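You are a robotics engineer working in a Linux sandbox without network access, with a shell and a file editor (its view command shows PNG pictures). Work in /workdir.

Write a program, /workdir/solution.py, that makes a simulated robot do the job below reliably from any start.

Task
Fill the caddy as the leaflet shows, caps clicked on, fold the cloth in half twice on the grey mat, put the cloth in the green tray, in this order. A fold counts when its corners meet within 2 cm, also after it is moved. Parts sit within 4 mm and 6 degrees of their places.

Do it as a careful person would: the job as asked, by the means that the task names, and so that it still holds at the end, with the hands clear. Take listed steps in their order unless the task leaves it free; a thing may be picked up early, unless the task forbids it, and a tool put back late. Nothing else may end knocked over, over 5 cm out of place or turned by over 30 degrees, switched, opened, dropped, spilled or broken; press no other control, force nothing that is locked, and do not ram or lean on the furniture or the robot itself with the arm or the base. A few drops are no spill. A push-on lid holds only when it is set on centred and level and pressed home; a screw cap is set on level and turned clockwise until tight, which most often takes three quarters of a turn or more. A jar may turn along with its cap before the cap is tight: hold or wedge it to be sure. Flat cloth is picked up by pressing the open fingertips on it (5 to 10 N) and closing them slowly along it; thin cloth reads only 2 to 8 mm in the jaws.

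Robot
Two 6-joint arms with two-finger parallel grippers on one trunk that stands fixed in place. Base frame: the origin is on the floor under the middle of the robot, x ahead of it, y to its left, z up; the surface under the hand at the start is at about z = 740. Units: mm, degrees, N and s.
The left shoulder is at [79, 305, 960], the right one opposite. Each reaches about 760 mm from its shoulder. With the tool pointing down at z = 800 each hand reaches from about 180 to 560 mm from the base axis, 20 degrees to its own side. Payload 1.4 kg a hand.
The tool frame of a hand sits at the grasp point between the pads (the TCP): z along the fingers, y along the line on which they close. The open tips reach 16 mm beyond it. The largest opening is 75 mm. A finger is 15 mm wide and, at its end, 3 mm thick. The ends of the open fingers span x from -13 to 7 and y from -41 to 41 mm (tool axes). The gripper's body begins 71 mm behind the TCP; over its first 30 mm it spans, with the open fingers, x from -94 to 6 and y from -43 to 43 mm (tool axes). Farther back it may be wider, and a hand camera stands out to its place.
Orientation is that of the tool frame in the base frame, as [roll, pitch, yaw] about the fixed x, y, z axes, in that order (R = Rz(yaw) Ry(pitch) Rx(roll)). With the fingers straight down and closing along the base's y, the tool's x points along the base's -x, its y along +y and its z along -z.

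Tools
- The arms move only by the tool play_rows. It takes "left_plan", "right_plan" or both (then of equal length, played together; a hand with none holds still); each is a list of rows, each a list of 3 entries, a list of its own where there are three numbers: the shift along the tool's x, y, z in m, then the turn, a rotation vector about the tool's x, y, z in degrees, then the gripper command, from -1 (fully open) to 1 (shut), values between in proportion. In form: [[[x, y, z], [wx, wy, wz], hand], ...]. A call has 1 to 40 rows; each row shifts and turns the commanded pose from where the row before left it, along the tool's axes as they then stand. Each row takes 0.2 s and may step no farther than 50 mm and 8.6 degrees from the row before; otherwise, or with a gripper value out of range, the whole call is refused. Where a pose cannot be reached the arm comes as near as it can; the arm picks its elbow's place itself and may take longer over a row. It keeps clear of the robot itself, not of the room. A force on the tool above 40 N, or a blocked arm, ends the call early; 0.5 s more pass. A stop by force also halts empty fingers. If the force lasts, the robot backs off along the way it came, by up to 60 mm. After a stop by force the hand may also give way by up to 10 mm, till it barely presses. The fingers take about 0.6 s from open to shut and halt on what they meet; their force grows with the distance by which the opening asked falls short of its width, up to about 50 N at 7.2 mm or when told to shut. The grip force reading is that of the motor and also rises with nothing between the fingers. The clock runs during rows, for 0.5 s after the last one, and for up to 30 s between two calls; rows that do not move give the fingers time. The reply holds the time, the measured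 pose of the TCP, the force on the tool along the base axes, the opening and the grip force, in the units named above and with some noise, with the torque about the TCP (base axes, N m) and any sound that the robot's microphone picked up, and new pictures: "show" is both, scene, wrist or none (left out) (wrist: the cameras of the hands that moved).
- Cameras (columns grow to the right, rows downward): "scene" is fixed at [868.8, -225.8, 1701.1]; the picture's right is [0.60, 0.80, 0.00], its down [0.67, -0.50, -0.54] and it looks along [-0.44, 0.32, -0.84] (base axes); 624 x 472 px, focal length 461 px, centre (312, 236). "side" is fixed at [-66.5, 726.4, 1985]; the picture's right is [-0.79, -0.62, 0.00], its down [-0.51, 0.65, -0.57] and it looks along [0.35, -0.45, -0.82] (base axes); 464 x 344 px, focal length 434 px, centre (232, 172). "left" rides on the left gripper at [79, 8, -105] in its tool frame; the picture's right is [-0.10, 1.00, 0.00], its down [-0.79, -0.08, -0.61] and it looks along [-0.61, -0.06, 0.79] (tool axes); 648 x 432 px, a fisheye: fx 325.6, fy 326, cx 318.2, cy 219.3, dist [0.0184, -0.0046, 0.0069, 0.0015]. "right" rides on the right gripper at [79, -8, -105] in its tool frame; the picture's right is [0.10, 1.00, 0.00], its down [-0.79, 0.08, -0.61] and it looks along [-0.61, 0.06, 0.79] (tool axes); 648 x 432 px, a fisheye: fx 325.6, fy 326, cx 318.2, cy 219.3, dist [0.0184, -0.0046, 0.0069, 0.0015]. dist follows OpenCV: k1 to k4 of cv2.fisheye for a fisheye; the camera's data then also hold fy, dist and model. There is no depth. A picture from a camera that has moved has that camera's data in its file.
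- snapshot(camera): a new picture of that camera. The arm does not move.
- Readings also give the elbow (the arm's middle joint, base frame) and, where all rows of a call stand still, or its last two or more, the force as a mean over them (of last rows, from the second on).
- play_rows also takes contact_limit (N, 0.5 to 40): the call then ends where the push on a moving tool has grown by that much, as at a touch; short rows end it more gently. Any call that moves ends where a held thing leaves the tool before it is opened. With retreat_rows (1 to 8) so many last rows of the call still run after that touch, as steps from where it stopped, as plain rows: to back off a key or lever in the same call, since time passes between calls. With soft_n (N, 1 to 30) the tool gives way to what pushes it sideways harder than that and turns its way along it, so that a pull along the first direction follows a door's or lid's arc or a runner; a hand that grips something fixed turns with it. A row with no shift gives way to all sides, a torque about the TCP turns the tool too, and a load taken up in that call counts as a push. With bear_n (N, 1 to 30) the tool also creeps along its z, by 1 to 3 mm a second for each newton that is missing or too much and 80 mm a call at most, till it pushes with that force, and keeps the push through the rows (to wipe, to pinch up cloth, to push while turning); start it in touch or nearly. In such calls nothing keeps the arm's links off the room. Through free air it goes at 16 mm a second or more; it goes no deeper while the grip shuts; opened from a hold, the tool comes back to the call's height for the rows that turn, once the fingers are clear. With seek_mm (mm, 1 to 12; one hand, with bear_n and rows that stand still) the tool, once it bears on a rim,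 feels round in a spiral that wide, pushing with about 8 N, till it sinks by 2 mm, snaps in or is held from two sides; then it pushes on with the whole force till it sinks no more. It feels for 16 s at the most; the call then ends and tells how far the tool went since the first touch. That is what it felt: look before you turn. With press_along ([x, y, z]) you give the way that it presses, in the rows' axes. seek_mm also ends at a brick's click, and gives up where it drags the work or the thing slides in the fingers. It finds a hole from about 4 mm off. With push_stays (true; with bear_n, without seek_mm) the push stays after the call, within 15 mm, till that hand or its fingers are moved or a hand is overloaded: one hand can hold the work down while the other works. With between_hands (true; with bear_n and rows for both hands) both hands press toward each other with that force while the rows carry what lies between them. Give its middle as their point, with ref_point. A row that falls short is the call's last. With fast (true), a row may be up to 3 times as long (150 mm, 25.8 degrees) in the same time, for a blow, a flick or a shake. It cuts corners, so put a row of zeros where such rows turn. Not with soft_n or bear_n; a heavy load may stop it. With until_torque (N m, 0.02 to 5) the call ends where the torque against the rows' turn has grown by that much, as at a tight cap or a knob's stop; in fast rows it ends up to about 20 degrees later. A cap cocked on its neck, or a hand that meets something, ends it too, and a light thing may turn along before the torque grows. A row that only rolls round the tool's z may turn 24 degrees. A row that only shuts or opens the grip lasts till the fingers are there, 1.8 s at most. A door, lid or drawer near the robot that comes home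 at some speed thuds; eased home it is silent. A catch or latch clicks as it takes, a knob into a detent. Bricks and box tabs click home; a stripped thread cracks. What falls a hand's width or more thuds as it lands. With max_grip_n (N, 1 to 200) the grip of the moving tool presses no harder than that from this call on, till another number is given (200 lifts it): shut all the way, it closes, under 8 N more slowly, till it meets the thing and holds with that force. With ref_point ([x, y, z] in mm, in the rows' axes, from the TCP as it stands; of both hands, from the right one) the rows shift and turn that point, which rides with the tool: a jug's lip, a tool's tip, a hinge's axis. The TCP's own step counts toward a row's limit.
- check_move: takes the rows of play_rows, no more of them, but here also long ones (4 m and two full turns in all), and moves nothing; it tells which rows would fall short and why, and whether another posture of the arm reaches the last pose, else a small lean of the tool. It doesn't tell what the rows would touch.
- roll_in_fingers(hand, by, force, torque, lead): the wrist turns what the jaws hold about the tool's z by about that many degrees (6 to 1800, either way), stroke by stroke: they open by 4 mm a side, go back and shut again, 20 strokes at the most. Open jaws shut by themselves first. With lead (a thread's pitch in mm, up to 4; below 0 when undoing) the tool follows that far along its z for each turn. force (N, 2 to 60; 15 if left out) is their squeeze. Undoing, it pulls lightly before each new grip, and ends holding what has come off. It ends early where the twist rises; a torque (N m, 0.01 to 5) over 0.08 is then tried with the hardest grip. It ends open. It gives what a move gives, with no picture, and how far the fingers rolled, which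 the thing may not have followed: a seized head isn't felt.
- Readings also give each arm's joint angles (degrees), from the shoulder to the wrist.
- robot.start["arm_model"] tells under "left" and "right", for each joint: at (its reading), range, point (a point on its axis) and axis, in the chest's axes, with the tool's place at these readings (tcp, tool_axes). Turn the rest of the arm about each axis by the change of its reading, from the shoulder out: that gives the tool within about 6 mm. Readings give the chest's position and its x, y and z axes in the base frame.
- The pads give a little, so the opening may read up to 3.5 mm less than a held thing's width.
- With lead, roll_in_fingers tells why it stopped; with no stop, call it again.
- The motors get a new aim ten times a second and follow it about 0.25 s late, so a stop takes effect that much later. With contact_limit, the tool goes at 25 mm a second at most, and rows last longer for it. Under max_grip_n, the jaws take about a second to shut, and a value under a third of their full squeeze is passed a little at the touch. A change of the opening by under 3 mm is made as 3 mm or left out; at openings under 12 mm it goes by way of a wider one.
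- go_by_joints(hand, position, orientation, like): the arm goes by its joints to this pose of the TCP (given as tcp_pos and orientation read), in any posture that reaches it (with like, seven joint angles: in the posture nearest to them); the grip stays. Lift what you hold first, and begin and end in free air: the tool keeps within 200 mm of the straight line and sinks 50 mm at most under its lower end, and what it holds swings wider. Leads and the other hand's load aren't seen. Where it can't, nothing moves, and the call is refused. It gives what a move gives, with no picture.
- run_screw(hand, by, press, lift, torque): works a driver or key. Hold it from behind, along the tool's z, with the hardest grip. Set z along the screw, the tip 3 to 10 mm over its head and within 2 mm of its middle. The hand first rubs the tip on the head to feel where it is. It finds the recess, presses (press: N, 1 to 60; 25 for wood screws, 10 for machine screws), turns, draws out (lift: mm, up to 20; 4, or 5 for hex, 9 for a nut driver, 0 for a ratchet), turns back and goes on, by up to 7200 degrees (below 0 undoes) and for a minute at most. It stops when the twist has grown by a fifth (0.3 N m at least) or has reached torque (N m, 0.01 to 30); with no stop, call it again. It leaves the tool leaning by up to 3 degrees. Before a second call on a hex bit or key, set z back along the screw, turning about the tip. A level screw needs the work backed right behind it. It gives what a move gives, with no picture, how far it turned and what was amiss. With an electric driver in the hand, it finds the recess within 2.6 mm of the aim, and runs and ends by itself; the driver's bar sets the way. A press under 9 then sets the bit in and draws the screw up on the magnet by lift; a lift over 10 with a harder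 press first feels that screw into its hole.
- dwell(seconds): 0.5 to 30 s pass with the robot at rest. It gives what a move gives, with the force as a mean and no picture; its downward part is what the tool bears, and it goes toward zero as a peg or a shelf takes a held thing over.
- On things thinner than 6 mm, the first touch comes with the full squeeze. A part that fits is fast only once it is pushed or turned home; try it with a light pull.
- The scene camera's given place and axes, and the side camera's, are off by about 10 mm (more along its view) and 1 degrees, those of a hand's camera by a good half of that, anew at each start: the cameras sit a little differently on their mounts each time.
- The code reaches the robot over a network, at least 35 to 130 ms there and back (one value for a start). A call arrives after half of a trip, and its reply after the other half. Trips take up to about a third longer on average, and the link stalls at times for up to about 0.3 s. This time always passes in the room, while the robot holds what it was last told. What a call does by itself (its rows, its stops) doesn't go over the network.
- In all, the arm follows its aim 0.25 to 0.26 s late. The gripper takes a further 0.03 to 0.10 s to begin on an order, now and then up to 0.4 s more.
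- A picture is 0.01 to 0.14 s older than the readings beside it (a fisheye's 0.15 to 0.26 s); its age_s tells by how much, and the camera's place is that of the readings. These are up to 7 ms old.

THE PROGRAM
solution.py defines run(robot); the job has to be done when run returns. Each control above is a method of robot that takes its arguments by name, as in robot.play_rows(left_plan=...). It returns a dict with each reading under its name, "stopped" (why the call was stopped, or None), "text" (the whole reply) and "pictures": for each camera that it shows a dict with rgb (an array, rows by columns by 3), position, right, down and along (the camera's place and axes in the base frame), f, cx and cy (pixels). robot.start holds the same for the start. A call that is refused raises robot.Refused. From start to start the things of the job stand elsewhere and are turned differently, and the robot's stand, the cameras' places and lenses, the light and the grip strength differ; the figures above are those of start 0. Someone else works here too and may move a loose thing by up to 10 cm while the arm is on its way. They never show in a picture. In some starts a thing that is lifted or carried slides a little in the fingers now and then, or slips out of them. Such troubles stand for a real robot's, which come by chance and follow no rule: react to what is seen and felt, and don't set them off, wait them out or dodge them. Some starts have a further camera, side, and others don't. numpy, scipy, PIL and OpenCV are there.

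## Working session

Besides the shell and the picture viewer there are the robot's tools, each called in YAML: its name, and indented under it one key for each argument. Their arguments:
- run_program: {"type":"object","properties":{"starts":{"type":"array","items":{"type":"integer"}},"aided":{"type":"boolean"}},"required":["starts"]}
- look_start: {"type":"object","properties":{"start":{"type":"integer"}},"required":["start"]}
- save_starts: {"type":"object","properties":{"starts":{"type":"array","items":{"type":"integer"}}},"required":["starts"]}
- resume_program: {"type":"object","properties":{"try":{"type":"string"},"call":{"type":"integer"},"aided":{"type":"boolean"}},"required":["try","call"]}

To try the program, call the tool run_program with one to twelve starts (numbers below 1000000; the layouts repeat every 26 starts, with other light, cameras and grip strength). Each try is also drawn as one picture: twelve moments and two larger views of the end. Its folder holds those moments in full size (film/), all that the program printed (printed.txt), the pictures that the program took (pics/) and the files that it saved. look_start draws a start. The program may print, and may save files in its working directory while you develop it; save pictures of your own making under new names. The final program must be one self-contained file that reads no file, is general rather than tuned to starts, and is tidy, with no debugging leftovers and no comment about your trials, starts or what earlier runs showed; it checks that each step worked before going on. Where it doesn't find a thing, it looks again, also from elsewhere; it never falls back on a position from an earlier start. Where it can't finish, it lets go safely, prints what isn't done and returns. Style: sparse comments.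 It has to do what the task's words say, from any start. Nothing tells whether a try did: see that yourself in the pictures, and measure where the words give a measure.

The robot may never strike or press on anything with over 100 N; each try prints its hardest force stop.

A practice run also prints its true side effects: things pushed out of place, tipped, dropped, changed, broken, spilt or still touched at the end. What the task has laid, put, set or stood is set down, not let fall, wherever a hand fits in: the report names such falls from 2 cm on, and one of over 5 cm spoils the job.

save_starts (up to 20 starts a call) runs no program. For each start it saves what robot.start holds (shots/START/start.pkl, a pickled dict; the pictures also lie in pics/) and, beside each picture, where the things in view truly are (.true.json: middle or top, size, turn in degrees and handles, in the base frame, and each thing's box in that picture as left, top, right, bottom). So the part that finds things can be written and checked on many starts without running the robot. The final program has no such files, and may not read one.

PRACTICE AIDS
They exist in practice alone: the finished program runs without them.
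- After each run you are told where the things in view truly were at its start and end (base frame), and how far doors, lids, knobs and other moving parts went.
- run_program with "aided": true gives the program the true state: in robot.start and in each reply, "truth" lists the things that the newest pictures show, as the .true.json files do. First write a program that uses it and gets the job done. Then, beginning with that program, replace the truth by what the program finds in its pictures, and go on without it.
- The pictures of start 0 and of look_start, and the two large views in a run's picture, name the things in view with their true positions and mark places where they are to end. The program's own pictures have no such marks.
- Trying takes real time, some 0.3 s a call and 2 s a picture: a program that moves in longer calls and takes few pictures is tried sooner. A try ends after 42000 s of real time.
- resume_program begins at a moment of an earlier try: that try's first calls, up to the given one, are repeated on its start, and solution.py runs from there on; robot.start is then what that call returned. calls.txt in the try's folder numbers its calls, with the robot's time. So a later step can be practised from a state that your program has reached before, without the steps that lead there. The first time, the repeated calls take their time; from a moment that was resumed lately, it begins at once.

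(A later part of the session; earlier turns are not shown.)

```bash
cd /workdir && ./sm.sh 049 130 10; grep -a "seated?" runs/049_start*/out.txt | grep -a "eraser\|bottle" | cut -c14-140; ls runs/049_start0/ck*filled* runs/049_start2/ck*filled* runs/049_start4/ck*filled* runs/049_start5/ck*filled*
```

```text
== runs/049_start0
snap at: 12 15 12 12  last: checkpoint 406 filled
== runs/049_start2
   JUMP 78 marker caddy [621. 293. 763.] [562. 295. 763.]
   STUCK the red marker does not go in 183
   STUCK the red marker does not go in 255
red marker 2 264
red marker 3 310
eraser 2 520
snap at: 12 15 15 15  last: checkpoint 562 filled
== runs/049_start4
eraser 2 360
   JUMP 401 board spray bottle [588. 400. 810.] [577. 402. 809.]
snap at: 15 12 12 15  last: checkpoint 423 filled
== runs/049_start5
   STUCK the black marker does not go in 223
black marker 2 263
snap at: 15 15 15 15  last: checkpoint 476 filled
t0/out.txt:    seated? [-0.4 -0.9 -0. ] tilt 1.0 eraser 0.93 moved [-0.4 -0.9 -0. ] err [ 0.9  0.1 -1.2] tilt 1
t0/out.txt:    seated? [0. 0. 0.] tilt 0.6 bottle -1.00 moved [ 0. -0.  0.] err [ 0.7  1.5 -2. ] tilt 1
t0/out.txt:    seated? [ 0.1  0.4 -0. ] tilt 1.3 bottle 0.67 moved [ 0.1  0.4 -0. ] err [ 0.6  2.9 -1.4] tilt 1
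t0/out.txt:    seated? [-2.8 -3.7  2.6] tilt 3.6 eraser 0.97 moved [-2.8 -3.7  2.6] err [-1.3 -2.9  0.5] tilt 1
t0/out.txt:    seated? [0.5 0.1 0.5] tilt 1.0 eraser 0.92 moved [0.5 0.1 0.5] err [ 0.3  0.7 -0.4] tilt 1
t0/out.txt:    seated? [ 1.3 -1.   0.9] tilt 0.9 bottle 0.92 moved [ 1.4 -0.9  0.9] err [ 0.2  0.7 -0.8] tilt 1
t2/out.txt:    seated? [1.2 0.8 0.6] tilt 0.2 eraser 0.72 moved [1.2 0.8 0.6] err [ 0.5 -0.6  0. ] tilt 0
t2/out.txt:    seated? [-1.4 -2.2  2.1] tilt 3.3 bottle 0.77 moved [-1.6 -2.   2.1] err [-2.8  2.   2.2] tilt 0
t2/out.txt:    seated? [0. 0. 0.] tilt 0.3 eraser -1.00 moved [0. 0. 0.] err [-1.8 -0.1  0.2] tilt 0
t2/out.txt:    seated? [-1.2 -0.3  2.8] tilt 1.3 eraser 0.92 moved [-1.2 -0.3  2.8] err [-1.4 -2.8  2.7] tilt 0
t2/out.txt:    seated? [-0.1  1.6 -0.1] tilt 2.0 bottle 1.00 moved [-0.1  1.4 -0.1] err [ 0.   1.  -0.2] tilt 0
t4/out.txt:    seated? [ 0.9 -0.1  0.2] tilt 0.6 eraser 0.98 moved [ 0.9 -0.1  0.2] err [ 0.7  0.4 -1.3] tilt 0
t4/out.txt:    seated? [-1.6 -0.2  1.5] tilt 5.4 bottle 0.83 moved [-2.   0.1  1.5] err [-1.1  2.8  0.6] tilt 0
t4/out.txt:    seated? [-0.8  1.3  0.1] tilt 7.3 bottle 1.00 moved [-0.6  1.9  0.2] err [ 1.4  2.1 -1.5] tilt 0
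t4/out.txt:    seated? [ 0.1 -0.2  0. ] tilt 0.3 bottle 0.77 moved [ 0.1 -0.1  0. ] err [ 1.5  0.4 -1.9] tilt 0
t4/out.txt:    seated? [-1.2 -1.2  0. ] tilt 0.4 eraser 0.66 moved [-1.2 -1.2  0. ] err [-0.9 -1.4 -1.3] tilt 0
t4/out.txt:    seated? [-1.5  1.3  0.2] tilt 5.0 bottle 0.82 moved [-1.7  1.6  0.2] err [-0.6  1.8 -2.1] tilt 0
t4/out.txt:    seated? [ 0.1 -0.1  0. ] tilt 2.6 bottle 0.88 moved [ 0.2 -0.2  0. ] err [ 1.3  0.4 -1.8] tilt 0
t5/out.txt:    seated? [-1.5 -1.2  1.5] tilt 0.5 eraser 0.87 moved [-1.5 -1.2  1.5] err [-1.6  0.4  0.2] tilt 1
t5/out.txt:    seated? [0.2 1.7 0.7] tilt 1.6 bottle 0.69 moved [0.1 1.6 0.7] err [ 1.1  0.1 -1.4] tilt 1
t5/out.txt:    seated? [-2.9 -1.6  3.2] tilt 1.2 eraser 0.87 moved [-2.9 -1.6  3.2] err [-3.1 -0.9  1.2] tilt 1
t5/out.txt:    seated? [0.6 2.  0.1] tilt 1.5 eraser 0.93 moved [0.6 2.  0.1] err [ 0.1  2.2 -1.2] tilt 1
t5/out.txt:    seated? [ 0.6  2.4 -0. ] tilt 0.9 bottle 0.90 moved [ 0.6  2.4 -0. ] err [ 1.6  0.3 -1.8] tilt 1
runs/049_start0/ck_406_filled_797.3.pkl
runs/049_start2/ck_562_filled_1083.5.pkl
runs/049_start4/ck_423_filled_890.9.pkl
runs/049_start5/ck_476_filled_896.8.pkl
```

```bash
cd /workdir && cat dev/cl.py dev/cm.py dev/cl4.py dev/cl9.py dev/cl10.py dev/cl11.py
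```

```text
def fingertip(R):
    return np.array([.75 - 6.25 * np.clip(R[2, 0] / .1, -1, 1), 0, 16])
def touching(spot, R):
    return Pose(spot - R @ fingertip(R), R)
def tipped(R, way, lean):
    return turn(-lean * np.cross(UP, way)) @ R
def level(p, z=MAT): return np.r_[p[:2], z]
class Lab(Survey):
    def shot(self, tag, cams=('scene',)):
        for c in cams:
            r = self.robot.snapshot(camera=c); cv2.imwrite('s_%03d_%s.png' % (self.robot.n, tag), r['pictures'][c]['rgb'][..., ::-1])
        self.tell(tag)
    def tell(self, tag):
        C = self.corners(); t = self.robot.truth['cloth']
        log(tag, ' '.join('%.0f,%.0f,%.0f' % (*c[:2], c[2] - MAT) for c in C), 'top %.0f' % (t.get('top_z') - MAT), t.get('lies_open'), 'd', ' '.join('%.0f' % norm(C[i] - C[j]) for i, j in ((0, 3), (1, 2), (0, 1), (3, 2))))
    def setup(self):
        if not self.things: self.furnish()
        self.robot.snapshot(camera='scene'); T = self.robot.truth; m = T['grey mat']['top']
        self.W = self.mat * flat(m[0], m[1], MAT).inv()
    def corners(self):
        return self.W.carry(np.array(self.robot.truth['cloth']['own_corners']))
    def peek(self, tag, arms=None):
        arms = arms or self.arms
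        r = self.play({a: [a.order] for a in arms}, show='wrist')
        for a in arms: cv2.imwrite('v_%03d_%s_%s.png' % (self.robot.n, tag, a.side[0]), r['pictures'][a.side]['rgb'][..., ::-1])
        self.tell(tag); return [View(a, r['pictures'][a.side]['rgb']) for a in arms]
    def ground(self, p):
        return MAT if np.abs(self.mat.inv().carry(p[None])[0, :2]).max() < MAT_HALF + 2 else TABLE
    def scoop(self, arm, edge, way, R, h=20, out=12, force=10, rows=10, bias=1., anchor=1.):
        w = h + out; mid = edge + way * (h - out) / 2
        zi, zo = self.ground(edge + way * h) + bias, self.ground(edge - way * out)
        R = tipped(R, way, np.degrees((zi - zo) / w)); tip = fingertip(R); spot = level(mid, (zi + zo) / 2)
        self.travel(arm, arm.joints(touching(spot + 30 * UP, R))); self.grip([arm], w)
        self.glide(arm, touching(spot + 7 * UP, R)); self.settle(arm, spot + 5 * UP, tip, 1.2)
        self.nudge(arm, -6 * UP, tip, free=False)
        self.play({arm: np.linspace(arm.order, self.bearing_on(arm, -force * UP, tip), 4)[1:]}); p0 = (arm.tool() * Pose(tip)).p
        for k in range(5):
            try:
                dq = np.r_[np.linalg.solve(arm.levers(tip)[:, :3], way * anchor * arm.opening / 2), 0, 0, 0]; n = max(int(rows * arm.opening / w), 1); t = np.r_[np.arange(1, n + 1) / n, 1, 1]
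                o = arm.order if k == 0 else self.bearing_on(arm, -force * UP, tip); g0 = jaw(arm.opening)
                self.play({arm: o + np.outer(t, dq)}, g0 + t * (1 - g0)); break
            except Halted as e: log('halt', arm.opening)
        self.play({arm: np.linspace(arm.order, arm.q, 4)[1:]}); arm.lead[:] = 0
        log(arm.side, 'pinch z %.1f' % p0[2], 'slid %.1f' % (((arm.tool() * Pose(tip)).p - p0) @ way), 'opening', arm.opening)
        return arm.opening > 1.
    def carry(self, goals, step=15):
        n = int(max(max(norm(g.p - a.tool().p) / step, norm(turn_of(a.tool().R.T @ g.R)) / 4) for a, g in goals.items())) + 1
        paths = {a: a.joints(a.tool().toward(g, np.arange(1, n + 1) / n)) for a, g in goals.items()}
        if min(slack(p).min() for p in paths.values()) < 0: log('SLACK', [slack(p).min() for p in paths.values()])
        try: self.follow(paths)
        except Halted as e: log('halt', e); self.follow({a: p[-1:] for a, p in paths.items()})
    def reach(self, arm, spot, R, way, leans=range(0, 70, 3), room=3):
        for lean in leans:
            T = touching(spot, tipped(R, way, lean))
            if slack(arm.joints(T)) > room: return T
        raise Stuck('no reach')
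    def rel(self, tag, way, idx):
        C = self.corners()
        for a, i in idx.items():
            d = C[i] - (a.tool() * Pose(fingertip(a.tool().R))).p; log('  ', tag, a.side, 'corner-tip', np.array([d @ way, d @ np.cross(UP, way), d[2]]), a.opening)
    def follow(self, paths, free=True):
        for k in range(4):
            try: return super().follow(paths, free)
            except Halted as e:
                if 'held thing' not in str(e): raise
                log('lost'); paths = {a: p[norm(p - a.q).argmin():] for a, p in paths.items()}; n = min(map(len, paths.values())); paths = {a: p[-n:] for a, p in paths.items()}
def variant(V):
    f = '/workdir/tmp/variant'; k = int(open(f).read()); open(f, 'w').write(str(k + 1)); log('VARIANT', k); return V[k % len(V)]
class Lab2(Lab):
    def fingers(self, arm, way):
        T = arm.tool(); f = T.carry(fingertip(T.R) + np.array([[0, 1, 0], [0, -1, 0]]) * arm.opening / 2); return f[np.argsort(f @ way)]
    def scoop(self, arm, edge, way, R, h=55, out=12, force=8, side=3., lean=4., stages=3, rows=3):
        w = h + out; R = tipped(R, way, lean); tip = fingertip(R); spot = level(edge + way * (h - out) / 2, self.ground(edge - way * out) + w / 2 * np.radians(lean))
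        self.travel(arm, arm.joints(touching(spot + 45 * UP, R))); self.grip([arm], w)
        self.glide(arm, touching(spot + 11 * UP, R)); self.settle(arm, spot + 9 * UP, tip, 1.2)
        self.nudge(arm, -9 * UP, tip, free=False)
        self.play({arm: np.linspace(arm.order, self.bearing_on(arm, -force * UP, tip), 4)[1:]})
        tr = []
        for s in range(stages + 1):
            f = self.fingers(arm, way); tr.append('%.0f/%.1f %.0f/%.1f' % ((f[0] - edge) @ way, f[0, 2], (f[1] - edge) @ way, f[1, 2]))
            if s == stages: break
            target = w * (1 - (s + 1) / stages); d = max(arm.opening - target, 0)
            dq = np.r_[np.linalg.solve(arm.levers(tip)[:, :3], way * d / 4), 0, 0, 0]
            try: self.play({arm: [self.bearing_on(arm, -force * UP + side * way, tip) + dq]})
            except Halted as e: log('   halt A', str(e)[:40], arm.opening)
            try: self.play({arm: [arm.order] * rows}, np.linspace(arm.grip, jaw(target), rows + 1)[1:])
            except Halted as e: log('   halt B', str(e)[:40], arm.opening)
        self.play({arm: np.linspace(arm.order, arm.q, 4)[1:]}); arm.lead[:] = 0
        log('  ', arm.side, tr, 'opening', arm.opening)
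        return arm.opening > 1.
    def release(self, arms, way, width=40, comb=45, rise=15):
        T = {a: a.tool() for a in arms}
        t = np.arange(1, 6) / 5
        self.play({a: a.orders(a.joints(T[a].toward(T[a].shifted(way * width / 2), t))) for a in arms}, 1 + t * (jaw(width) - 1))
        self.peek('open', arms)
        self.carry({a: T[a].shifted(way * (width / 2 + comb) + rise * UP) for a in arms}, 10); self.peek('comb', arms)
        self.carry({a: a.tool().shifted(45 * UP) for a in arms})
    def reach(self, arm, spot, R, way, room=4):
        lean, pitch = np.mgrid[-30:66:3, -30:60:3].reshape(2, -1)
        Rs = turn(-lean[:, None] * np.cross(UP, way)) @ turn(pitch[:, None] * way) @ R
        tips = np.stack([.75 - 6.25 * np.clip(Rs[:, 2, 0] / .1, -1, 1), 0 * lean, 16 + 0 * lean], -1)
        T = Pose(spot - (Rs @ tips[..., None])[..., 0], Rs); q = arm.joints(T); ok = np.nonzero(slack(q) > room)[0]
        low = carry_balls(T[ok], hand_balls(arm.side, 40)); ok = ok[(low[..., 2] - low[..., 3]).min(-1) > min(spot[2] - 14, MAT + 12)]
        if not len(ok): raise Stuck('no reach')
        k = ok[np.argmin((lean ** 2 + .3 * pitch ** 2)[ok])]; self.tilt = lean[k], pitch[k]
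        return T[k]
    def tip(self, a): T = a.tool(); return (T * Pose(fingertip(T.R))).p
    def release(self, arms, way, R, width=40, comb=45, rise=15, lead=1.):
        p = {a: self.tip(a) for a in arms}; t = np.arange(1, 6) / 5
        self.play({a: a.orders(a.joints(a.tool().toward(self.reach(a, p[a] + way * width / 2 * lead, R[a], way), t))) for a in arms}, 1 + t * (jaw(width) - 1))
        self.peek('open', arms)
        self.carry({a: self.reach(a, p[a] + way * (width / 2 * lead + comb) + rise * UP, R[a], way) for a in arms}, 10); self.tell('comb'); log('tilt', self.tilt)
        self.carry({a: self.reach(a, self.tip(a) + 45 * UP, R[a], way) for a in arms})
    def touch(self, arm, spot, R, force, width=0):
        tip = fingertip(R)
        self.travel(arm, arm.joints(touching(spot + 40 * UP, R))); self.grip([arm], width)
        self.glide(arm, touching(spot + 12 * UP, R)); self.settle(arm, spot + 10 * UP, tip, 1.2)
        self.nudge(arm, -10 * UP, tip, free=False)
        self.play({arm: np.linspace(arm.order, self.bearing_on(arm, -force * UP, tip), 4)[1:]}); return tip
    def spread(self, arm, spot, way, R, force=5, side=2., width=72, stages=3):
        tip = self.touch(arm, spot, R, force, 6); tr = []
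        for s in range(stages + 1):
            f = self.fingers(arm, way); tr.append('%.0f/%.1f %.0f/%.1f' % ((f[0] - spot) @ way, f[0, 2], (f[1] - spot) @ way, f[1, 2]))
            if s == stages: break
            target = width * (s + 1) / stages; t = np.arange(5) / 4
            dq = np.r_[np.linalg.solve(arm.levers(tip)[:, :3], way * (target - arm.opening) / 2), 0, 0, 0]
            self.play({arm: self.bearing_on(arm, -force * UP + side * way, tip) + np.outer(t, dq)}, arm.grip + t * (jaw(target) - arm.grip))
        self.play({arm: np.linspace(arm.order, arm.q, 4)[1:]}); arm.lead[:] = 0; log('  spread', tr)
        self.carry({arm: self.reach(arm, self.tip(arm) + 45 * UP, R, way)})
    def gaze(self, arm, spot, az, down, dist, tag):
        ray = np.cos(np.radians(down)) * heading(az) - np.sin(np.radians(down)) * UP; best = None
        for roll in range(-180, 180, 15):
            x = unit(np.cross(ray, UP)); cam = Pose(spot - dist * ray, np.c_[x, np.cross(ray, x), ray] @ rot(2, roll) @ rot(0, -14))
            q = arm.joints(cam * arm.mount.inv())
            if slack(q) > 4:
                g = gap(self.obstacles(arm) + self.other(arm).solids(), arm.balls(q, 75), 60)
                if g > 25 and (best is None or abs(roll) < best[0]): best = abs(roll), q
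        if best is None: log('no gaze', tag); return
        self.travel(arm, best[1]); self.grip([arm], 75); v = self.look(arm); cv2.imwrite('g_%03d_%s.png' % (self.robot.n, tag), v.rgb[..., ::-1])
        self.gazes = getattr(self, 'gazes', []) + [(tag, v, self.corners())]; return v
def run(robot):
    robot = Rec(robot); b = restore(Lab, robot)
    try:
        P = variant([dict(h=20, cv=10, short=14, F=10)])
        b.setup(); NL, NR, FR, FL = [level(c) for c in b.corners()]; b.tell('start')
        u = unit(FL + FR - NL - NR); v = np.cross(UP, u); L = 306
        R = {b.left: aim(bearing(u) - 90, 8), b.right: aim(bearing(u) + 90, 8)}; sg = {b.left: 1, b.right: -1}; src = {b.left: NL, b.right: NR}
        for a in b.arms:
            for k in range(3):
                c = level(b.corners()[int(a is b.right)])
                if b.scoop(a, c - sg[a] * v * P['cv'], u, R[a], P['h'] + 6 * k, 12, P['F']): break
                b.glide(a, a.tool().shifted(25 * UP)); b.peek('miss', [a])
        b.carry({a: a.tool().shifted(40 * UP + 20 * u) for a in b.arms}); b.peek('lift'); b.rel('lift', u, {b.left: 0, b.right: 1})
        u0 = b.mat.R[:, 0]; v0 = b.mat.R[:, 1]; far = b.on_mat(-20, 0); R = {b.left: aim(bearing(u0) - 90, 8), b.right: aim(bearing(u0) + 90, 8)}
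        half = norm(b.left.tool().p - b.right.tool().p) / 2 - 4
        hold = far - 200 * u0 + 185 * UP
        for k in range(3):
            b.carry({a: b.reach(a, hold + sg[a] * v0 * half, R[a], u0) for a in b.arms}); b.peek('drag')
            NL, NR, FR, FL = [level(c) for c in b.corners()]; ex = ((FL + FR) / 2 - far) @ u0
            if ex < 15: break
            hold = hold - ex * u0
        b.shot('dragged'); v = unit(FL - FR); u = np.cross(v, UP); dst = {b.left: FL - v * P['cv'], b.right: FR + v * P['cv']}
        R = {b.left: aim(bearing(u) - 90, 8), b.right: aim(bearing(u) + 90, 8)}
        for back, up in ((150, 130), (80, 62), (P['short'], 7)):
            G = {a: b.reach(a, dst[a] - back * u + up * UP, R[a], u) for a in b.arms}; b.carry(G)
        log('lean', [np.degrees(np.arcsin(g.R[:, 2] @ u)) for g in G.values()]); b.peek('laid'); b.rel('laid', u, {b.left: 0, b.right: 1})
        b.grip(b.arms, 30); b.peek('open')
        b.carry({a: a.tool().shifted(50 * UP) for a in b.arms}); b.peek('up')
        b.park(b.left); b.park(b.right); b.shot('end'); checkpoint(b, 'fold1')
    except Exception: print(traceback.format_exc()[-600:])
def run(robot):
    robot = Rec(robot); b = restore(Lab2, robot)
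    try:
        P = {**dict(cv=14, h=55, comb=40, rise=8, width=40, pitch=0, cross=0), **variant(eval(open('/workdir/tmp/variants').read()))}; h = P['h']
        b.setup(); C = b.corners(); a = b.left if P['cross'] else b.right; src, dst = [1, 2], [0, 3]
        A = level(C[src].mean(0)); B = level(C[dst].mean(0)); u = unit(B - A); v = -np.cross(UP, u)
        A = A + u * min((C[src] - A) @ u); R = aim(bearing(v), P['pitch'])
        b.scoop(a, A - v * P['cv'], u, R, h); end = B - v * P['cv'] - h * u
        for k, (du, dv, up, yaw, lean) in enumerate(P['path']):
            R = tipped(aim(bearing(v) + yaw, P['pitch']), heading(bearing(u) + yaw), lean)
            b.carry({a: b.reach(a, end + du * u + dv * v + up * UP, R, u)})
            if k in P['shots']: b.shot('k%d' % k); log('tip', b.tip(a))
        b.release([a], u, {a: R}, P['width'], P['comb'], P['rise'], P.get('lead', 1)); b.peek('up', [a])
        b.park(a); b.shot('end'); checkpoint(b, 'fold2')
    except Exception: print(traceback.format_exc()[-300:])
def run(robot):
    robot = Rec(robot); b = restore(Lab2, robot)
    try:
        P = {**dict(h=45, out=12, force=5, side=1, up=70, back=130), **variant(eval(open('/workdir/tmp/variants').read()))}
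        b.setup(); a = b.right; b.tell('start')
        V = b.tour(b.left, b.corners().mean(0) - [70, 70, 0], 2, 60); b.park(b.left); x, y, _ = b.mat.p
        O = cloth_outline(V, Map(x - 260, x + 260, y - 260, y + 260, 2), MAT + 8); Q = corners_of(O); log('quad', Q.round().tolist())
        Q = Q[np.argsort(Q[:, 1])]; F = level(Q[:2].mean(0)); v = unit(level(Q[0] - Q[1], 0)); v *= np.sign(v[0]); u = np.cross(UP, v)
        R = aim(bearing(v), 0); b.scoop(a, F, u, R, P['h'], P['out'], P['force'], P['side'], 4.); p = b.tip(a); b.peek('grip', [a])
        tv = b.tray.pose.R[:, np.abs(b.tray.pose.R[0, :2]).argmax()]; tv = tv * np.sign(tv[0]); tu = np.cross(UP, tv); c = level(b.tray.pose.p, 744) - 8 * tv; R2 = aim(bearing(tv), 0)
        end = c - 50 * tu
        for k, (spot, Rk) in enumerate(((p + 30 * UP - 5 * u, R), (p + P['up'] * UP - 60 * u, R), (end + P['back'] * tu + (P['up'] + 10) * UP, R2), (end + 50 * tu + 60 * UP, R2), (end + 14 * UP, R2))):
            b.carry({a: b.reach(a, spot, Rk, tu)})
            if k in (1, 2, 4): b.shot('k%d' % k); log(b.tilt, b.tip(a), a.opening)
        b.grip([a], 40); b.tell('open'); b.carry({a: b.reach(a, b.tip(a) + 60 * UP, R2, tu)}); b.peek('up', [a]); b.park(a); b.shot('end')
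    except Exception: print(traceback.format_exc()[-300:])
def run(robot):
    robot = Rec(robot); b = restore(Lab2, robot)
    try:
        b.setup(); b.tell('start'); B = level(b.corners()[[0, 3]].mean(0)); u = heading(90); v = heading(0)
        for phase in 'ab':
            for az, down in ((-90, 50), (0, 55), (-45, 50), (-90, 80)): b.gaze(b.left, B - 15 * u - 15 * v, az, down, 170, '%s_%d_%d' % (phase, az, down))
            if phase == 'a':
                R = aim(0, 0); b.spread(b.left, B - 85 * u - 18 * v + 4 * UP, u, R); b.tell('ironed')
        b.park(b.left); b.shot('end'); dump(b.gazes, 'gazes.pkl')
    except Exception: print(traceback.format_exc()[-300:])
```

```bash
cd /workdir && cat > t30.py <<'E'
from off import *
for d in sorted(glob.glob('runs/0[1-4]*')):
    try: L=load(d+'/log.pkl')
    except Exception: continue
    T=[t for n,name,kw,r in L for t in (r.get('truth') or []) if t['name']=='cloth']
    if not T or not 17<=int(d[5:8])<=42 or 22<int(d[5:8])<27: continue
    for tag,t in (('end',T[-1]),):
        C=np.array(t['own_corners']);print(d[5:8],' '.join('%4.0f,%4.0f,%2.0f |'%tuple(c) for c in (C[0]-C[3],C[1]-C[3],C[2]-C[3],C[1]-C[2])),t.get('top_z'),t.get('lies_open'))
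print(T[-1])
E
python3 t30.py; cat tmp/variants; ls runs/035_start3 runs/042_start3 | head -50 | tr '\n' ' '
```

```text
017   -9,  -6, 2 |    0,-304, 4 |    6,-308, 0 |   -6,   4, 4 | 757.0 0.52
018  -22,-270,-2 |  -18,-270,-10 |  -11,-273,-17 |   -7,   3, 7 | 781.0 0.37
019  -10,  -5, 2 |    0,-304, 4 |    6,-308, 0 |   -6,   4, 4 | 757.0 0.52
020   -9,  -6, 2 |    0,-304, 4 |    6,-308, 0 |   -6,   4, 4 | 757.0 0.52
021  -10,  18,18 |   48,-262, 3 |   -1,-298,-1 |   49,  36, 4 | 763.0 0.53
022   46, -16, 0 |   22,-316,18 |   15,-294,16 |    7, -22, 2 | 765.0 0.54
027   -1, -37,26 |   -6, -83,-3 |    0, -87,-8 |   -6,   4, 5 | 777.0 0.27
028   -4,  -6, 2 |   -7, -23,20 |    4, -37,12 |  -11,  14, 8 | 790.0 0.27
029   -7,  -7, 2 |   -6, -10,13 |   -6, -45, 5 |    0,  35, 8 | 774.0 0.27
030    5, -19, 1 |   -8, -22,24 |   15, -28, 8 |  -23,   6,16 | 783.0 0.28
031   -1,  -9, 2 |  -12,  -5,15 |    3, -39,18 |  -15,  34,-3 | 765.0 0.27
032   -5,  -2, 2 |  -10, -15,19 |    0, -31,10 |  -10,  16, 9 | 780.0 0.27
033   -9,  -6, 2 |    0,-304, 4 |    6,-308, 0 |   -6,   4, 4 | 757.0 0.52
034    0,  -6, 2 |  -15,  -2, 6 |    0, -35,10 |  -15,  33,-4 | 765.0 0.27
035   -1,  -7, 2 |  -24,  27, 0 |   -8,   4, 2 |  -16,  23,-2 | 765.0 0.28
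036   -2,  -6, 2 |  -23,  13,13 |   22, -27, 6 |  -45,  40, 7 | 763.0 0.3
037   -1,  -7, 2 |  -24,  27, 0 |   -8,   4, 2 |  -16,  23,-2 | 765.0 0.28
038    0, -13, 0 |   -1,  17,-13 |    0, -20, 3 |   -1,  37,-16 | 785.0 0.26
039   -2, -10, 2 |   14,  -2,16 |   27, -21,13 |  -13,  19, 3 | 781.0 0.27
040    8, -16, 1 |    7,  -5,13 |   16, -45, 4 |   -9,  40, 9 | 771.0 0.27
041   20, -23, 0 |    8, -23,16 |   14,-261, 0 |   -6, 238,16 | 782.0 0.36
042    0,  -6, 2 |  -15,  -1, 6 |   -7, -20, 8 |   -8,  19,-2 | 764.0 0.27
{'name': 'cloth', 'centre': [416.0, -91.0, 744.0], 'corners': [[552.0, 67.0, 745.0], [245.0, 42.0, 743.0], [282.0, -262.0, 743.0], [587.0, -219.0, 743.0]], 'top_z': 759.0, 'own_corners': [[245.0, 42.0, 743.0], [282.0, -262.0, 743.0], [587.0, -219.0, 743.0], [552.0, 67.0, 745.0]], 'lies_open': 0.99}
[dict(h=45,path=[(-192,-15,25,15,0),(-137,-80,50,50,0),(-107,-100,50,60,0),(-50,-70,45,35,0),(-12,-20,30,10,0),(-2,6,18,0,0),(-16,4,55,0,0)],shots=(6,),rise=0,comb=10,width=60,lead=0),
 dict(h=45,path=[(-192,-15,25,15,0),(-137,-80,50,50,0),(-107,-100,50,60,0),(-50,-70,45,35,0),(-12,-20,30,10,0),(-2,6,18,0,0),(-16,4,55,0,0)],shots=(6,),rise=0,comb=30,width=30,lead=1),
 dict(h=34,path=[(-203,-15,25,15,0),(-145,-85,50,50,0),(-115,-105,50,60,0),(-55,-75,45,35,0),(-14,-22,30,10,0),(-2,6,18,0,0),(-8,4,35,0,0)],shots=(6,),rise=0,comb=10,width=50,lead=0)]
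runs/035_start3: calls.txt ck_135_fold2_255.8.pkl film film.png log.pkl out.txt pics printed.txt s_125_k3.png s_128_k5.png s_135_end.png solution.py text.txt v_130_open_r.png v_133_up_r.png  runs/042_start3: calls.txt film film.png g_139_a_-90_50.png g_142_a_0_55.png g_145_a_-45_50.png g_148_a_-90_80.png g_164_b_-90_50.png g_167_b_0_55.png g_170_b_-45_50.png g_173_b_-90_80.png gazes.pkl log.pkl out.txt pics printed.txt s_175_end.png solution.py text.txt 
```

```bash
cd /workdir && python3 show.py 3 0.8 - runs/042_start3/g_{139,145,148,164,167,170}*.png
```

```text
(no output)
```

View /workdir/tmp/a.png

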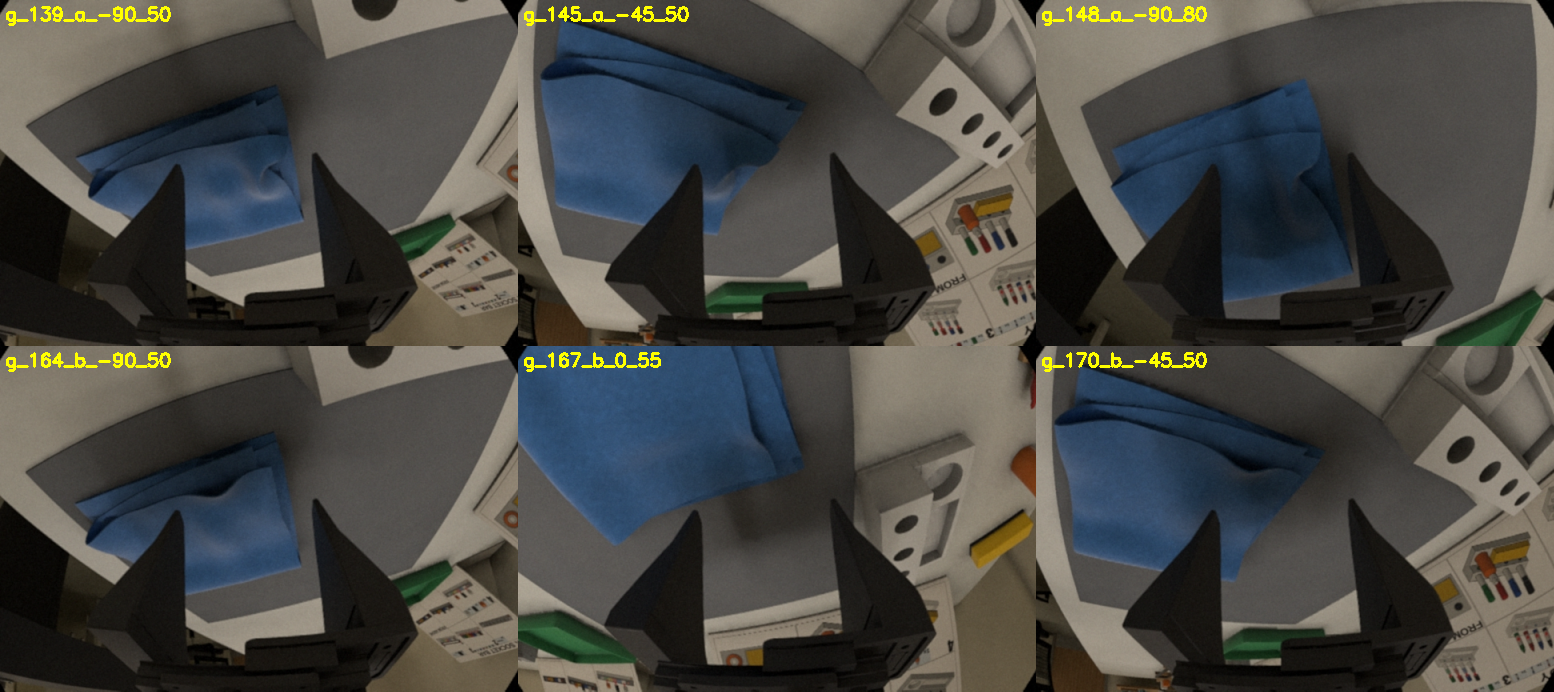

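```bash
cd /workdir && cat > t31.py <<'E'
from off import *
for s in range(26):
    T=camlib.truth(s);m=np.array(T['grey mat']['top']);c=T['cloth'];C=np.array(c['own_corners']);t=T['tray'];k=T['marker caddy']
    P=flat(*k['centre'][:2],0,k['yaw']).carry(rectangle(-90,90,-50,50,0));near=P[P[:,1].argmin()]-m
    print('%2d mat %3.0f %4.0f cloth %3.0f %3.0f yaw %3.0f tray %3.0f %4.0f (%3.0f %4.0f) yaw %3.0f caddy nearest %4.0f %3.0f  lay dist R %3.0f L %3.0f'%(s,*m[:2],*(C.mean(0)-m)[:2],wrap(bearing(C[2]-C[1]),90),*t['top'][:2],*(np.array(t['top'])-m)[:2],wrap(t['yaw'],90),*near[:2],np.hypot(m[0]-35-60,m[1]+70+300),np.hypot(m[0]-35-60,m[1]-70-300)))
E
python3 t31.py
```

```text
 0 mat 484   45 cloth -38 -10 yaw   8 tray 589 -276 (105 -321) yaw  -2 caddy nearest  116 170  lay dist R 569 L 507
 1 mat 584 -255 cloth  30  -0 yaw  12 tray 654 -588 ( 70 -333) yaw   6 caddy nearest   21 273  lay dist R 502 L 794
 2 mat 484   -5 cloth -12 -32 yaw   7 tray 602 -321 (118 -316) yaw -13 caddy nearest  130 195  lay dist R 533 L 540
 3 mat 484   -5 cloth -10 -26 yaw  12 tray 680 -327 (196 -322) yaw   0 caddy nearest   -8 190  lay dist R 533 L 540
 4 mat 484   45 cloth  28   8 yaw   8 tray 662 -274 (178 -319) yaw   2 caddy nearest  138 202  lay dist R 569 L 507
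 5 mat 434 -105 cloth -18  12 yaw   8 tray 625 -400 (191 -295) yaw   5 caddy nearest  132 171  lay dist R 430 L 584
 6 mat 434   -5 cloth -24   9 yaw   8 tray 505 -336 ( 71 -331) yaw  -5 caddy nearest  158 230  lay dist R 498 L 506
 7 mat 484  -55 cloth  16 -22 yaw   7 tray 533 -362 ( 49 -307) yaw   7 caddy nearest  163 203  lay dist R 501 L 576
 8 mat 484   45 cloth  25   2 yaw  -1 tray 582 -289 ( 98 -334) yaw   1 caddy nearest  -20 228  lay dist R 569 L 507
 9 mat 484   -5 cloth -25 -11 yaw   2 tray 659 -333 (175 -328) yaw  -9 caddy nearest  105 224  lay dist R 533 L 540
10 mat 484   -5 cloth  34   2 yaw   9 tray 676 -319 (192 -314) yaw  14 caddy nearest    6 207  lay dist R 533 L 540
11 mat 484   -5 cloth -26   5 yaw   1 tray 663 -322 (179 -317) yaw  -7 caddy nearest    5 215  lay dist R 533 L 540
12 mat 534   95 cloth   0  -2 yaw   8 tray 695 -223 (161 -318) yaw -17 caddy nearest  121 208  lay dist R 639 L 518
13 mat 484   45 cloth -13 -34 yaw   7 tray 588 -255 (104 -300) yaw  -1 caddy nearest    5 215  lay dist R 569 L 507
14 mat 484  -55 cloth  36 -25 yaw   3 tray 715 -398 (231 -343) yaw  -2 caddy nearest   -6 259  lay dist R 501 L 576
15 mat 484  -55 cloth -34 -34 yaw   6 tray 641 -386 (157 -331) yaw   1 caddy nearest   70 169  lay dist R 501 L 576
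16 mat 434 -105 cloth  30  -5 yaw  13 tray 643 -401 (209 -296) yaw  13 caddy nearest  -23 224  lay dist R 430 L 584
17 mat 484  -55 cloth  38 -15 yaw  14 tray 549 -382 ( 65 -327) yaw   4 caddy nearest  101 197  lay dist R 501 L 576
18 mat 584   -5 cloth   0  -2 yaw   8 tray 759 -339 (175 -334) yaw  -6 caddy nearest   19 208  lay dist R 610 L 616
19 mat 484   -5 cloth  24 -22 yaw  15 tray 647 -322 (163 -317) yaw   8 caddy nearest   43 267  lay dist R 533 L 540
20 mat 434  -55 cloth -37 -12 yaw  13 tray 592 -380 (158 -325) yaw -12 caddy nearest    2 216  lay dist R 463 L 544
21 mat 484  -55 cloth  40 -27 yaw   7 tray 708 -372 (224 -317) yaw   4 caddy nearest   83 221  lay dist R 501 L 576
22 mat 534 -105 cloth  48  18 yaw   9 tray 609 -443 ( 75 -338) yaw  -1 caddy nearest    5 215  lay dist R 513 L 647
23 mat 484 -105 cloth -44 -17 yaw   8 tray 595 -416 (111 -311) yaw  -8 caddy nearest  104 198  lay dist R 471 L 614
24 mat 434 -105 cloth  47 -26 yaw   6 tray 644 -424 (210 -319) yaw -15 caddy nearest   88 217  lay dist R 430 L 584
25 mat 484  -55 cloth   2  29 yaw   9 tray 612 -365 (128 -310) yaw   4 caddy nearest   92 199  lay dist R 501 L 576
```

```bash
cd /workdir && cat > dev/cl12.py <<'E'
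def run(robot):
    robot = Rec(robot); b = restore(Lab2, robot); b.snaps = 0
    try:
        P = {**dict(hf=50, hn=22, pitch=38, bias=0, end=-80, top=180, low=14), **variant(eval(open('/workdir/tmp/variants').read()))}
        b.setup(); C = b.corners(); b.tell('start')
        V = b.tour(b.left, C.mean(0) - [70, 0, 0], 2, 60); b.park(b.left); x, y, _ = b.mat.p
        O = cloth_outline(V, Map(x - 260, x + 260, y - 260, y + 260, 2), MAT + 6)
        v = unit(level(C[3] + C[0] - C[1] - C[2], 0)); u = np.cross(v, UP); M2 = level(C.mean(0)) + P['bias'] * v
        d = np.c_[O, 0 * O[:, 0] + MAT] - M2; mid = np.abs(d @ v) < 20; far, near = M2 + u * (d[mid] @ u).max(), M2 + u * (d[mid] @ u).min(); log('far', far, 'near', near)
        R = {b.right: aim(bearing(v), P['pitch']), b.left: aim(bearing(-v), P['pitch'])}
        b.scoop(b.right, far, -u, R[b.right], P['hf']); b.shot('far')
        b.right.solids = lambda: []
        b.scoop(b.left, near, u, R[b.left], P['hn'], 12, 6, 1, 4, 2); b.shot('near'); del b.right.solids
        log('gap', gap([rod(-max(r, 1), max(r, 1), max(r, 1)).at(Pose(c)) for *c, r in b.left.balls(b.left.q, 5)], b.right.balls(b.right.q, 5)))
        T = {a: a.tool() for a in b.arms}; e = P['end']
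        for k, (dv, up) in enumerate(((0, 60), (e + 150, P['top'] - 10), (e + 185, P['top']), (e + 140, 135), (e + 50, 48), (e + 22, P['low'] + 8), (e, P['low']))):
            b.carry({a: T[a].shifted(dv * v + up * UP) for a in b.arms})
            if k in (0, 2, 4, 6): b.shot('k%d' % k); log(b.left.opening, b.right.opening)
        b.grip(b.arms, 30); b.tell('open'); b.carry({a: a.tool().shifted(50 * UP - 30 * a.tool().R[:, 2]) for a in b.arms})
        b.park(b.left); b.park(b.right); b.shot('end'); checkpoint(b, 'fold2')
        K = level(b.corners().mean(0))
        for az, down in ((-90, 50), (-45, 80)): b.gaze(b.left, K - 25 * u - 25 * v, az, down, 190, 'e%d' % az)
    except Exception: print(traceback.format_exc()[-300:])
E
echo "[dict()]" > tmp/variants; echo 0 > tmp/variant; echo 017 > tmp/from; python3 build.py cl cm cl12; cat cm.sh; python3 mock.py 017_start3 110 900
```

```text
#!/bin/bash
# cm.sh runs... : prints the logs and montages the lab pictures
for r in "$@"; do cat runs/${r}_*/out.txt | grep -v restored | sed 's/d03 d12 d01 d32//; s/np.int64//g; s/np.float64//g'; done
python3 - "$@" <<'PY'
import glob,cv2,sys
from mont import mont
ims=[];names=[];n=0
for r in sys.argv[1:]:
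    F=sorted(glob.glob(f'runs/{r}_*/[sv]_*.png'),key=lambda f:f.split('/')[-1][2:]);n=max(n,len(F))
    for f in F:
        im=cv2.imread(f)
        ims.append(cv2.resize(im[130:260,170:314],(300,270)) if '/s_' in f else cv2.resize(im[0:400,100:544],(300,270)));names.append(r+f.split('/')[-1][5:-4])
mont(ims,min(n,7),'tmp/a.png',1,names)
PY
back (most recent call last):
  File "/workdir/solution.py", line 2035, in run
    O = cloth_outline(V, Map(x - 260, x + 260, y - 260, y + 260, 2), MAT + 6)
  File "/workdir/solution.py", line 921, in cloth_outline
    raise Stuck('the cloth was not found')
<run_path>.Stuck: the cloth was not found

restored /workdir/runs/017_start3/ck_110_fold1_215.1.pkl -8.771064743547525
VARIANT 0
start 265,101,1 323,-199,1 624,-136,1 570,148,1 top 16 0.99 d 309 308 306 289
```

resume_program:
  try: "017_start3"
  call: 110
  aided: true

```text
start 3: the program ran to its end; ended at 305 s after 57 calls; force stops 0; side effects: none; picture: runs/050_start3/film.png
truly, at the start (base frame, mm): marker caddy middle [557.0, 248.0, 763.0], turned -171.0 degrees; black marker middle [373.0, 397.0, 755.0], turned -90.0 degrees; blue marker middle [373.0, 485.0, 755.0], turned -90.0 degrees; red marker middle [373.0, 355.0, 755.0], turned -90.0 degrees; green marker middle [373.0, 441.0, 755.0], turned -90.0 degrees; board eraser middle [669.0, 444.0, 755.0], turned 115.0 degrees; board spray bottle middle [512.0, 400.0, 798.0], turned -144.0 degrees; black marker cap middle [531.0, 483.0, 750.0], turned 92.0 degrees; blue marker cap middle [363.0, 272.0, 750.0], turned -70.0 degrees; red marker cap middle [464.0, 522.0, 750.0], turned -166.0 degrees; green marker cap middle [273.0, 469.0, 750.0], turned 80.0 degrees; cloth middle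 [473.0, -29.0, 744.0], its own corners [[293.0, 92.0, 743.0], [351.0, -208.0, 743.0], [652.0, -145.0, 743.0], [598.0, 139.0, 743.0]], 99% lying open; grey mat top [484.0, -5.0, 742.0], turned -90.0 degrees; tray top [680.0, -327.0, 744.0], turned -90.0 degrees
truly, at the end (base frame, mm): marker caddy middle [557.0, 248.0, 763.0], turned -171.0 degrees; black marker middle [373.0, 397.0, 755.0], turned -90.0 degrees; blue marker middle [373.0, 485.0, 755.0], turned -90.0 degrees; red marker middle [373.0, 355.0, 755.0], turned -90.0 degrees; green marker middle [373.0, 441.0, 755.0], turned -90.0 degrees; board eraser middle [669.0, 444.0, 755.0], turned 115.0 degrees; board spray bottle middle [512.0, 400.0, 798.0], turned -144.0 degrees; black marker cap middle [531.0, 483.0, 750.0], turned 92.0 degrees; blue marker cap middle [363.0, 272.0, 750.0], turned -70.0 degrees; red marker cap middle [464.0, 522.0, 750.0], turned -166.0 degrees; green marker cap middle [273.0, 469.0, 750.0], turned 80.0 degrees; cloth middle [391.0, -9.0, 744.0], its own corners [[458.0, 136.0, 745.0], [466.0, -152.0, 748.0], [469.0, -159.0, 743.0], [461.0, 147.0, 743.0]], 51% lying open; grey mat top [484.0, -5.0, 742.0], turned -90.0 degrees; tray top [680.0, -327.0, 744.0], turned -90.0 degrees; green tray middle [680.0, -327.0, 755.0], turned -90.0 degrees
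```

```bash
cd /workdir && ./cm.sh 050
```

```text
VARIANT 0
start 424,151,3 433,-147,5 439,-151,1 433,157,1 top 15 0.52 d 11 8 298 308
far [436.5   2.6 742. ] near [285.5  -1.1 742. ]
   halt B stopped in row 3 (right hand): the held  20.7
   halt B stopped in row 2 (right hand): the held  7.0
   right ['-13/739.8 49/744.7', '-2/739.5 39/742.1', '6/744.7 26/745.5', '26/746.2 33/746.7'] opening 0.0
far 433,144,3 438,-143,6 441,-150,1 433,156,1 top 16 0.52 d 12 9 287 306
   halt B stopped in row 3 (left hand): the held t 15.4
   left ['-11/741.0 23/742.9', '4/745.5 20/746.6', '10/742.2 10/742.2'] opening 0.0
near 430,145,3 438,-143,6 441,-150,1 433,156,1 top 15 0.51 d 12 9 288 306
gap 30.0
k0 430,145,3 438,-143,6 441,-150,1 433,156,1 top 15 0.51 d 12 9 288 306
0.0 0.0
k2 430,145,3 438,-143,6 441,-150,1 433,156,1 top 15 0.51 d 12 9 288 306
0.0 0.0
k4 430,145,3 438,-143,6 441,-150,1 433,156,1 top 15 0.51 d 12 9 288 306
0.0 0.0
k6 430,145,3 438,-143,6 441,-150,1 433,156,1 top 15 0.51 d 12 9 288 306
0.0 0.0
open 430,145,3 438,-143,6 441,-150,1 433,156,1 top 15 0.51 d 12 9 288 306
end 430,145,3 438,-143,6 441,-150,1 433,156,1 top 15 0.51 d 12 9 288 306
checkpoint 161 fold2
```

View /workdir/tmp/a.png

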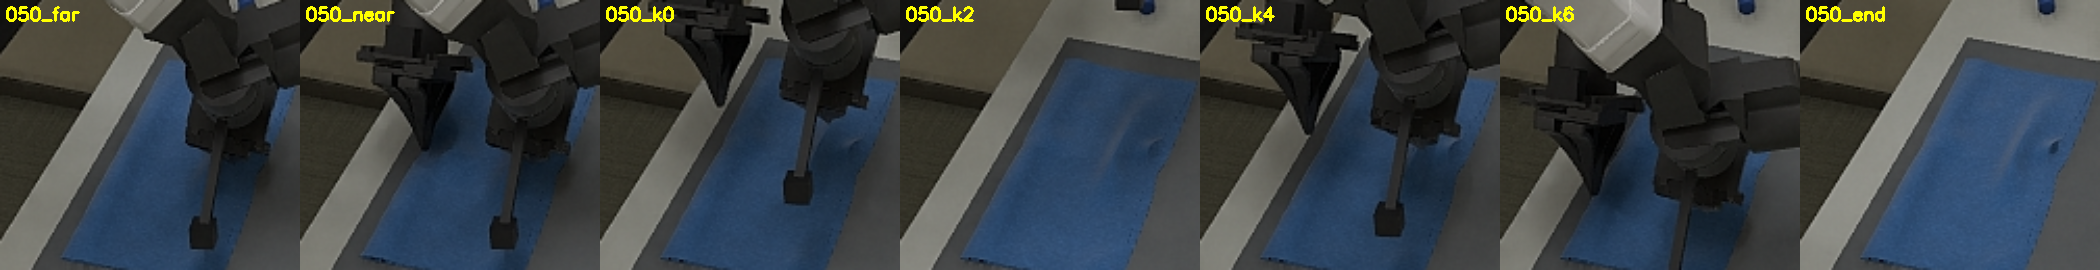

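```bash
cd /workdir && python3 - <<'E'
from off import *
L=load('runs/050_start3/log.pkl')
for n,name,kw,r in L:
    if r.get('stopped'): print(n,kw,r['clock'],[l for l in r['text'].split('\n') if not l.startswith(('left_','right_','chest'))][:3], r['right_grasp_force'],r['left_grasp_force'])
print([(n,round(r['clock'],1)) for n,name,kw,r in L if 120<n<132])
E
grep -l bear_n runs/*/text.txt | head
```

```text
126 {'right_plan': [[[0.0, 0.0, 0.0], [0.0, 0.0, 0.0], 0.08148148148148149], [[0.0, 0.0, 0.0], [0.0, 0.0, 0.0], 0.2651851851851852], [[0.0, 0.0, 0.0], [0.0, 0.0, 0.0], 0.4488888888888889]]} 244.1 ['clock: 244.1', "right joints allow a turn about the tool's z of: [180.0, -60.0]", 'stopped in row 3 (right hand): the held thing left the tool; the commanded pose is now the measured one'] 0.1 0.0
128 {'right_plan': [[[0.0, 0.0, 0.0], [0.0, 0.0, 0.0], 0.6325925925925926], [[0.0, 0.0, 0.0], [0.0, 0.0, 0.0], 0.8162962962962963], [[0.0, 0.0, 0.0], [0.0, 0.0, 0.0], 1.0]]} 247.2 ['clock: 247.2', "right joints allow a turn about the tool's z of: [180.0, -60.0]", 'stopped in row 2 (right hand): the held thing left the tool; the commanded pose is now the measured one'] 0.0 0.2
141 {'left_plan': [[[0.0, 0.0, 0.0], [0.0, 0.0, 0.0], 0.24444444444444446], [[0.0, 0.0, 0.0], [0.0, 0.0, 0.0], 0.39555555555555555], [[0.0, 0.0, 0.0], [0.0, 0.0, 0.0], 0.5466666666666666]]} 262.9 ['clock: 262.9', "left joints allow a turn about the tool's z of: [80.0, -160.0]", 'stopped in row 3 (left hand): the held thing left the tool; the commanded pose is now the measured one'] 44.5 0.1
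runs/009_start8/text.txtTraceback (most recent call last):
  File "<stdin>", line 5, in <module>
KeyError: 'clock'
```

```bash
cd /workdir && cat > dev/cl13.py <<'E'
def scoop2(b, arm, edge, way, R, h=55, out=10, force=8, side=2., lean=3., mode='ramp', n=8, gain=1.):
    w = h + out; R = tipped(R, way, lean); tip = fingertip(R); spot = level(edge + way * (h - out) / 2, MAT + w / 2 * np.radians(lean))
    b.travel(arm, arm.joints(touching(spot + 45 * UP, R))); b.grip([arm], w, max_grip_n=200)
    b.glide(arm, touching(spot + 13 * UP, R)); b.settle(arm, spot + 11 * UP, tip, 1.2)
    b.nudge(arm, -11 * UP, tip, free=False); tr = []; halt = ''
    def rec():
        f = b.fingers(arm, way); tr.append('%.0f/%.1f %.0f/%.1f' % ((f[0] - edge) @ way, f[0, 2], (f[1] - edge) @ way, f[1, 2]))
    if mode != 'bear': b.play({arm: np.linspace(arm.order, b.bearing_on(arm, -force * UP + side * way, tip), 4)[1:]})
    rec(); dq = np.r_[np.linalg.solve(arm.levers(tip)[:, :3], way * w / 2 * gain), 0, 0, 0]; t = np.arange(1, n + 1) / n; g = arm.grip + t * (1 - arm.grip)
    try:
        if mode == 'ramp':
            tl = np.r_[np.arange(1, n + 1) / n, 1]; b.play({arm: arm.order + np.outer(tl, dq)}, np.r_[arm.grip, g])
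        if mode == 'one': b.play({arm: [arm.order + dq]}, [1.])
        if mode == 'bear':
            b.play({arm: arm.order + np.outer(np.r_[0, 0, 0, 0, t, 1], dq)}, np.r_[[arm.grip] * 5, g], bear_n=force, press_along=(-arm.tool().R[2]).round(4).tolist())
    except Stuck as e: halt = str(e)[:60]
    rec(); o = arm.opening
    if mode == 'bear':
        p, Rm = pose_of(b.robot.last, arm.side); r = b.robot.go_by_joints(hand=arm.side, position=(p + 12 * UP).tolist(), orientation=b.robot.last[arm.side + '_orientation']); arm.read(r); arm.order = inverse(arm.side, p + 12 * UP, Rm)
    else: b.play({arm: np.linspace(arm.order, arm.q, 4)[1:]})
    arm.lead[:] = 0; log('  ', tr, halt, 'opening', o, arm.opening); return arm.opening > 1
def run(robot):
    robot = Rec(robot); b = restore(Lab2, robot); b.snaps = 0; a = b.right
    try:
        b.setup(); C = b.corners(); v = unit(level(C[3] + C[0] - C[1] - C[2], 0)); u = np.cross(v, UP); x, y, _ = b.mat.p
        for k, P in enumerate(variant(eval(open('/workdir/tmp/variants').read()))):
            log(P); P = dict(P); dv, end, pitch = P.pop('dv'), P.pop('end'), P.pop('pitch')
            M = level(b.corners().mean(0)) + dv * v; V = [b.gaze(a, M - 70 * u, 30, 70, 260, 'x')]
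            O = cloth_outline(V, Map(x - 260, x + 260, y - 260, y + 260, 2), MAT + 4); d = np.c_[O, 0 * O[:, 0] + MAT] - M; mid = np.abs(d @ v) < 12
            edge = M + u * end * (end * d[mid] @ u).max(); R = aim(bearing(v), pitch)
            ok = scoop2(b, a, edge, -end * u, R, **P); T = a.tool()
            if ok:
                b.carry({a: T.shifted(25 * UP)}); b.peek('up%d' % k, [a]); log('   held', a.opening); b.carry({a: T.shifted(end * u * 20 + 4 * UP)})
            b.grip([a], 40); b.carry({a: a.tool().shifted(50 * UP)})
        b.park(a); b.shot('end')
    except Exception: print(traceback.format_exc()[-300:])
E
cat > tmp/variants <<'E'
[[dict(dv=0,end=1,pitch=20,mode='ramp'),dict(dv=0,end=-1,pitch=20,mode='ramp',h=30,n=5,force=6),dict(dv=-80,end=1,pitch=20,mode='one'),dict(dv=-80,end=-1,pitch=38,mode='one',h=30,force=6),dict(dv=70,end=1,pitch=20,mode='bear',force=7),dict(dv=70,end=-1,pitch=38,mode='bear',h=30,n=5,force=6)]]
E
python3 build.py cl cm cl13
```

```text
(no output)
```

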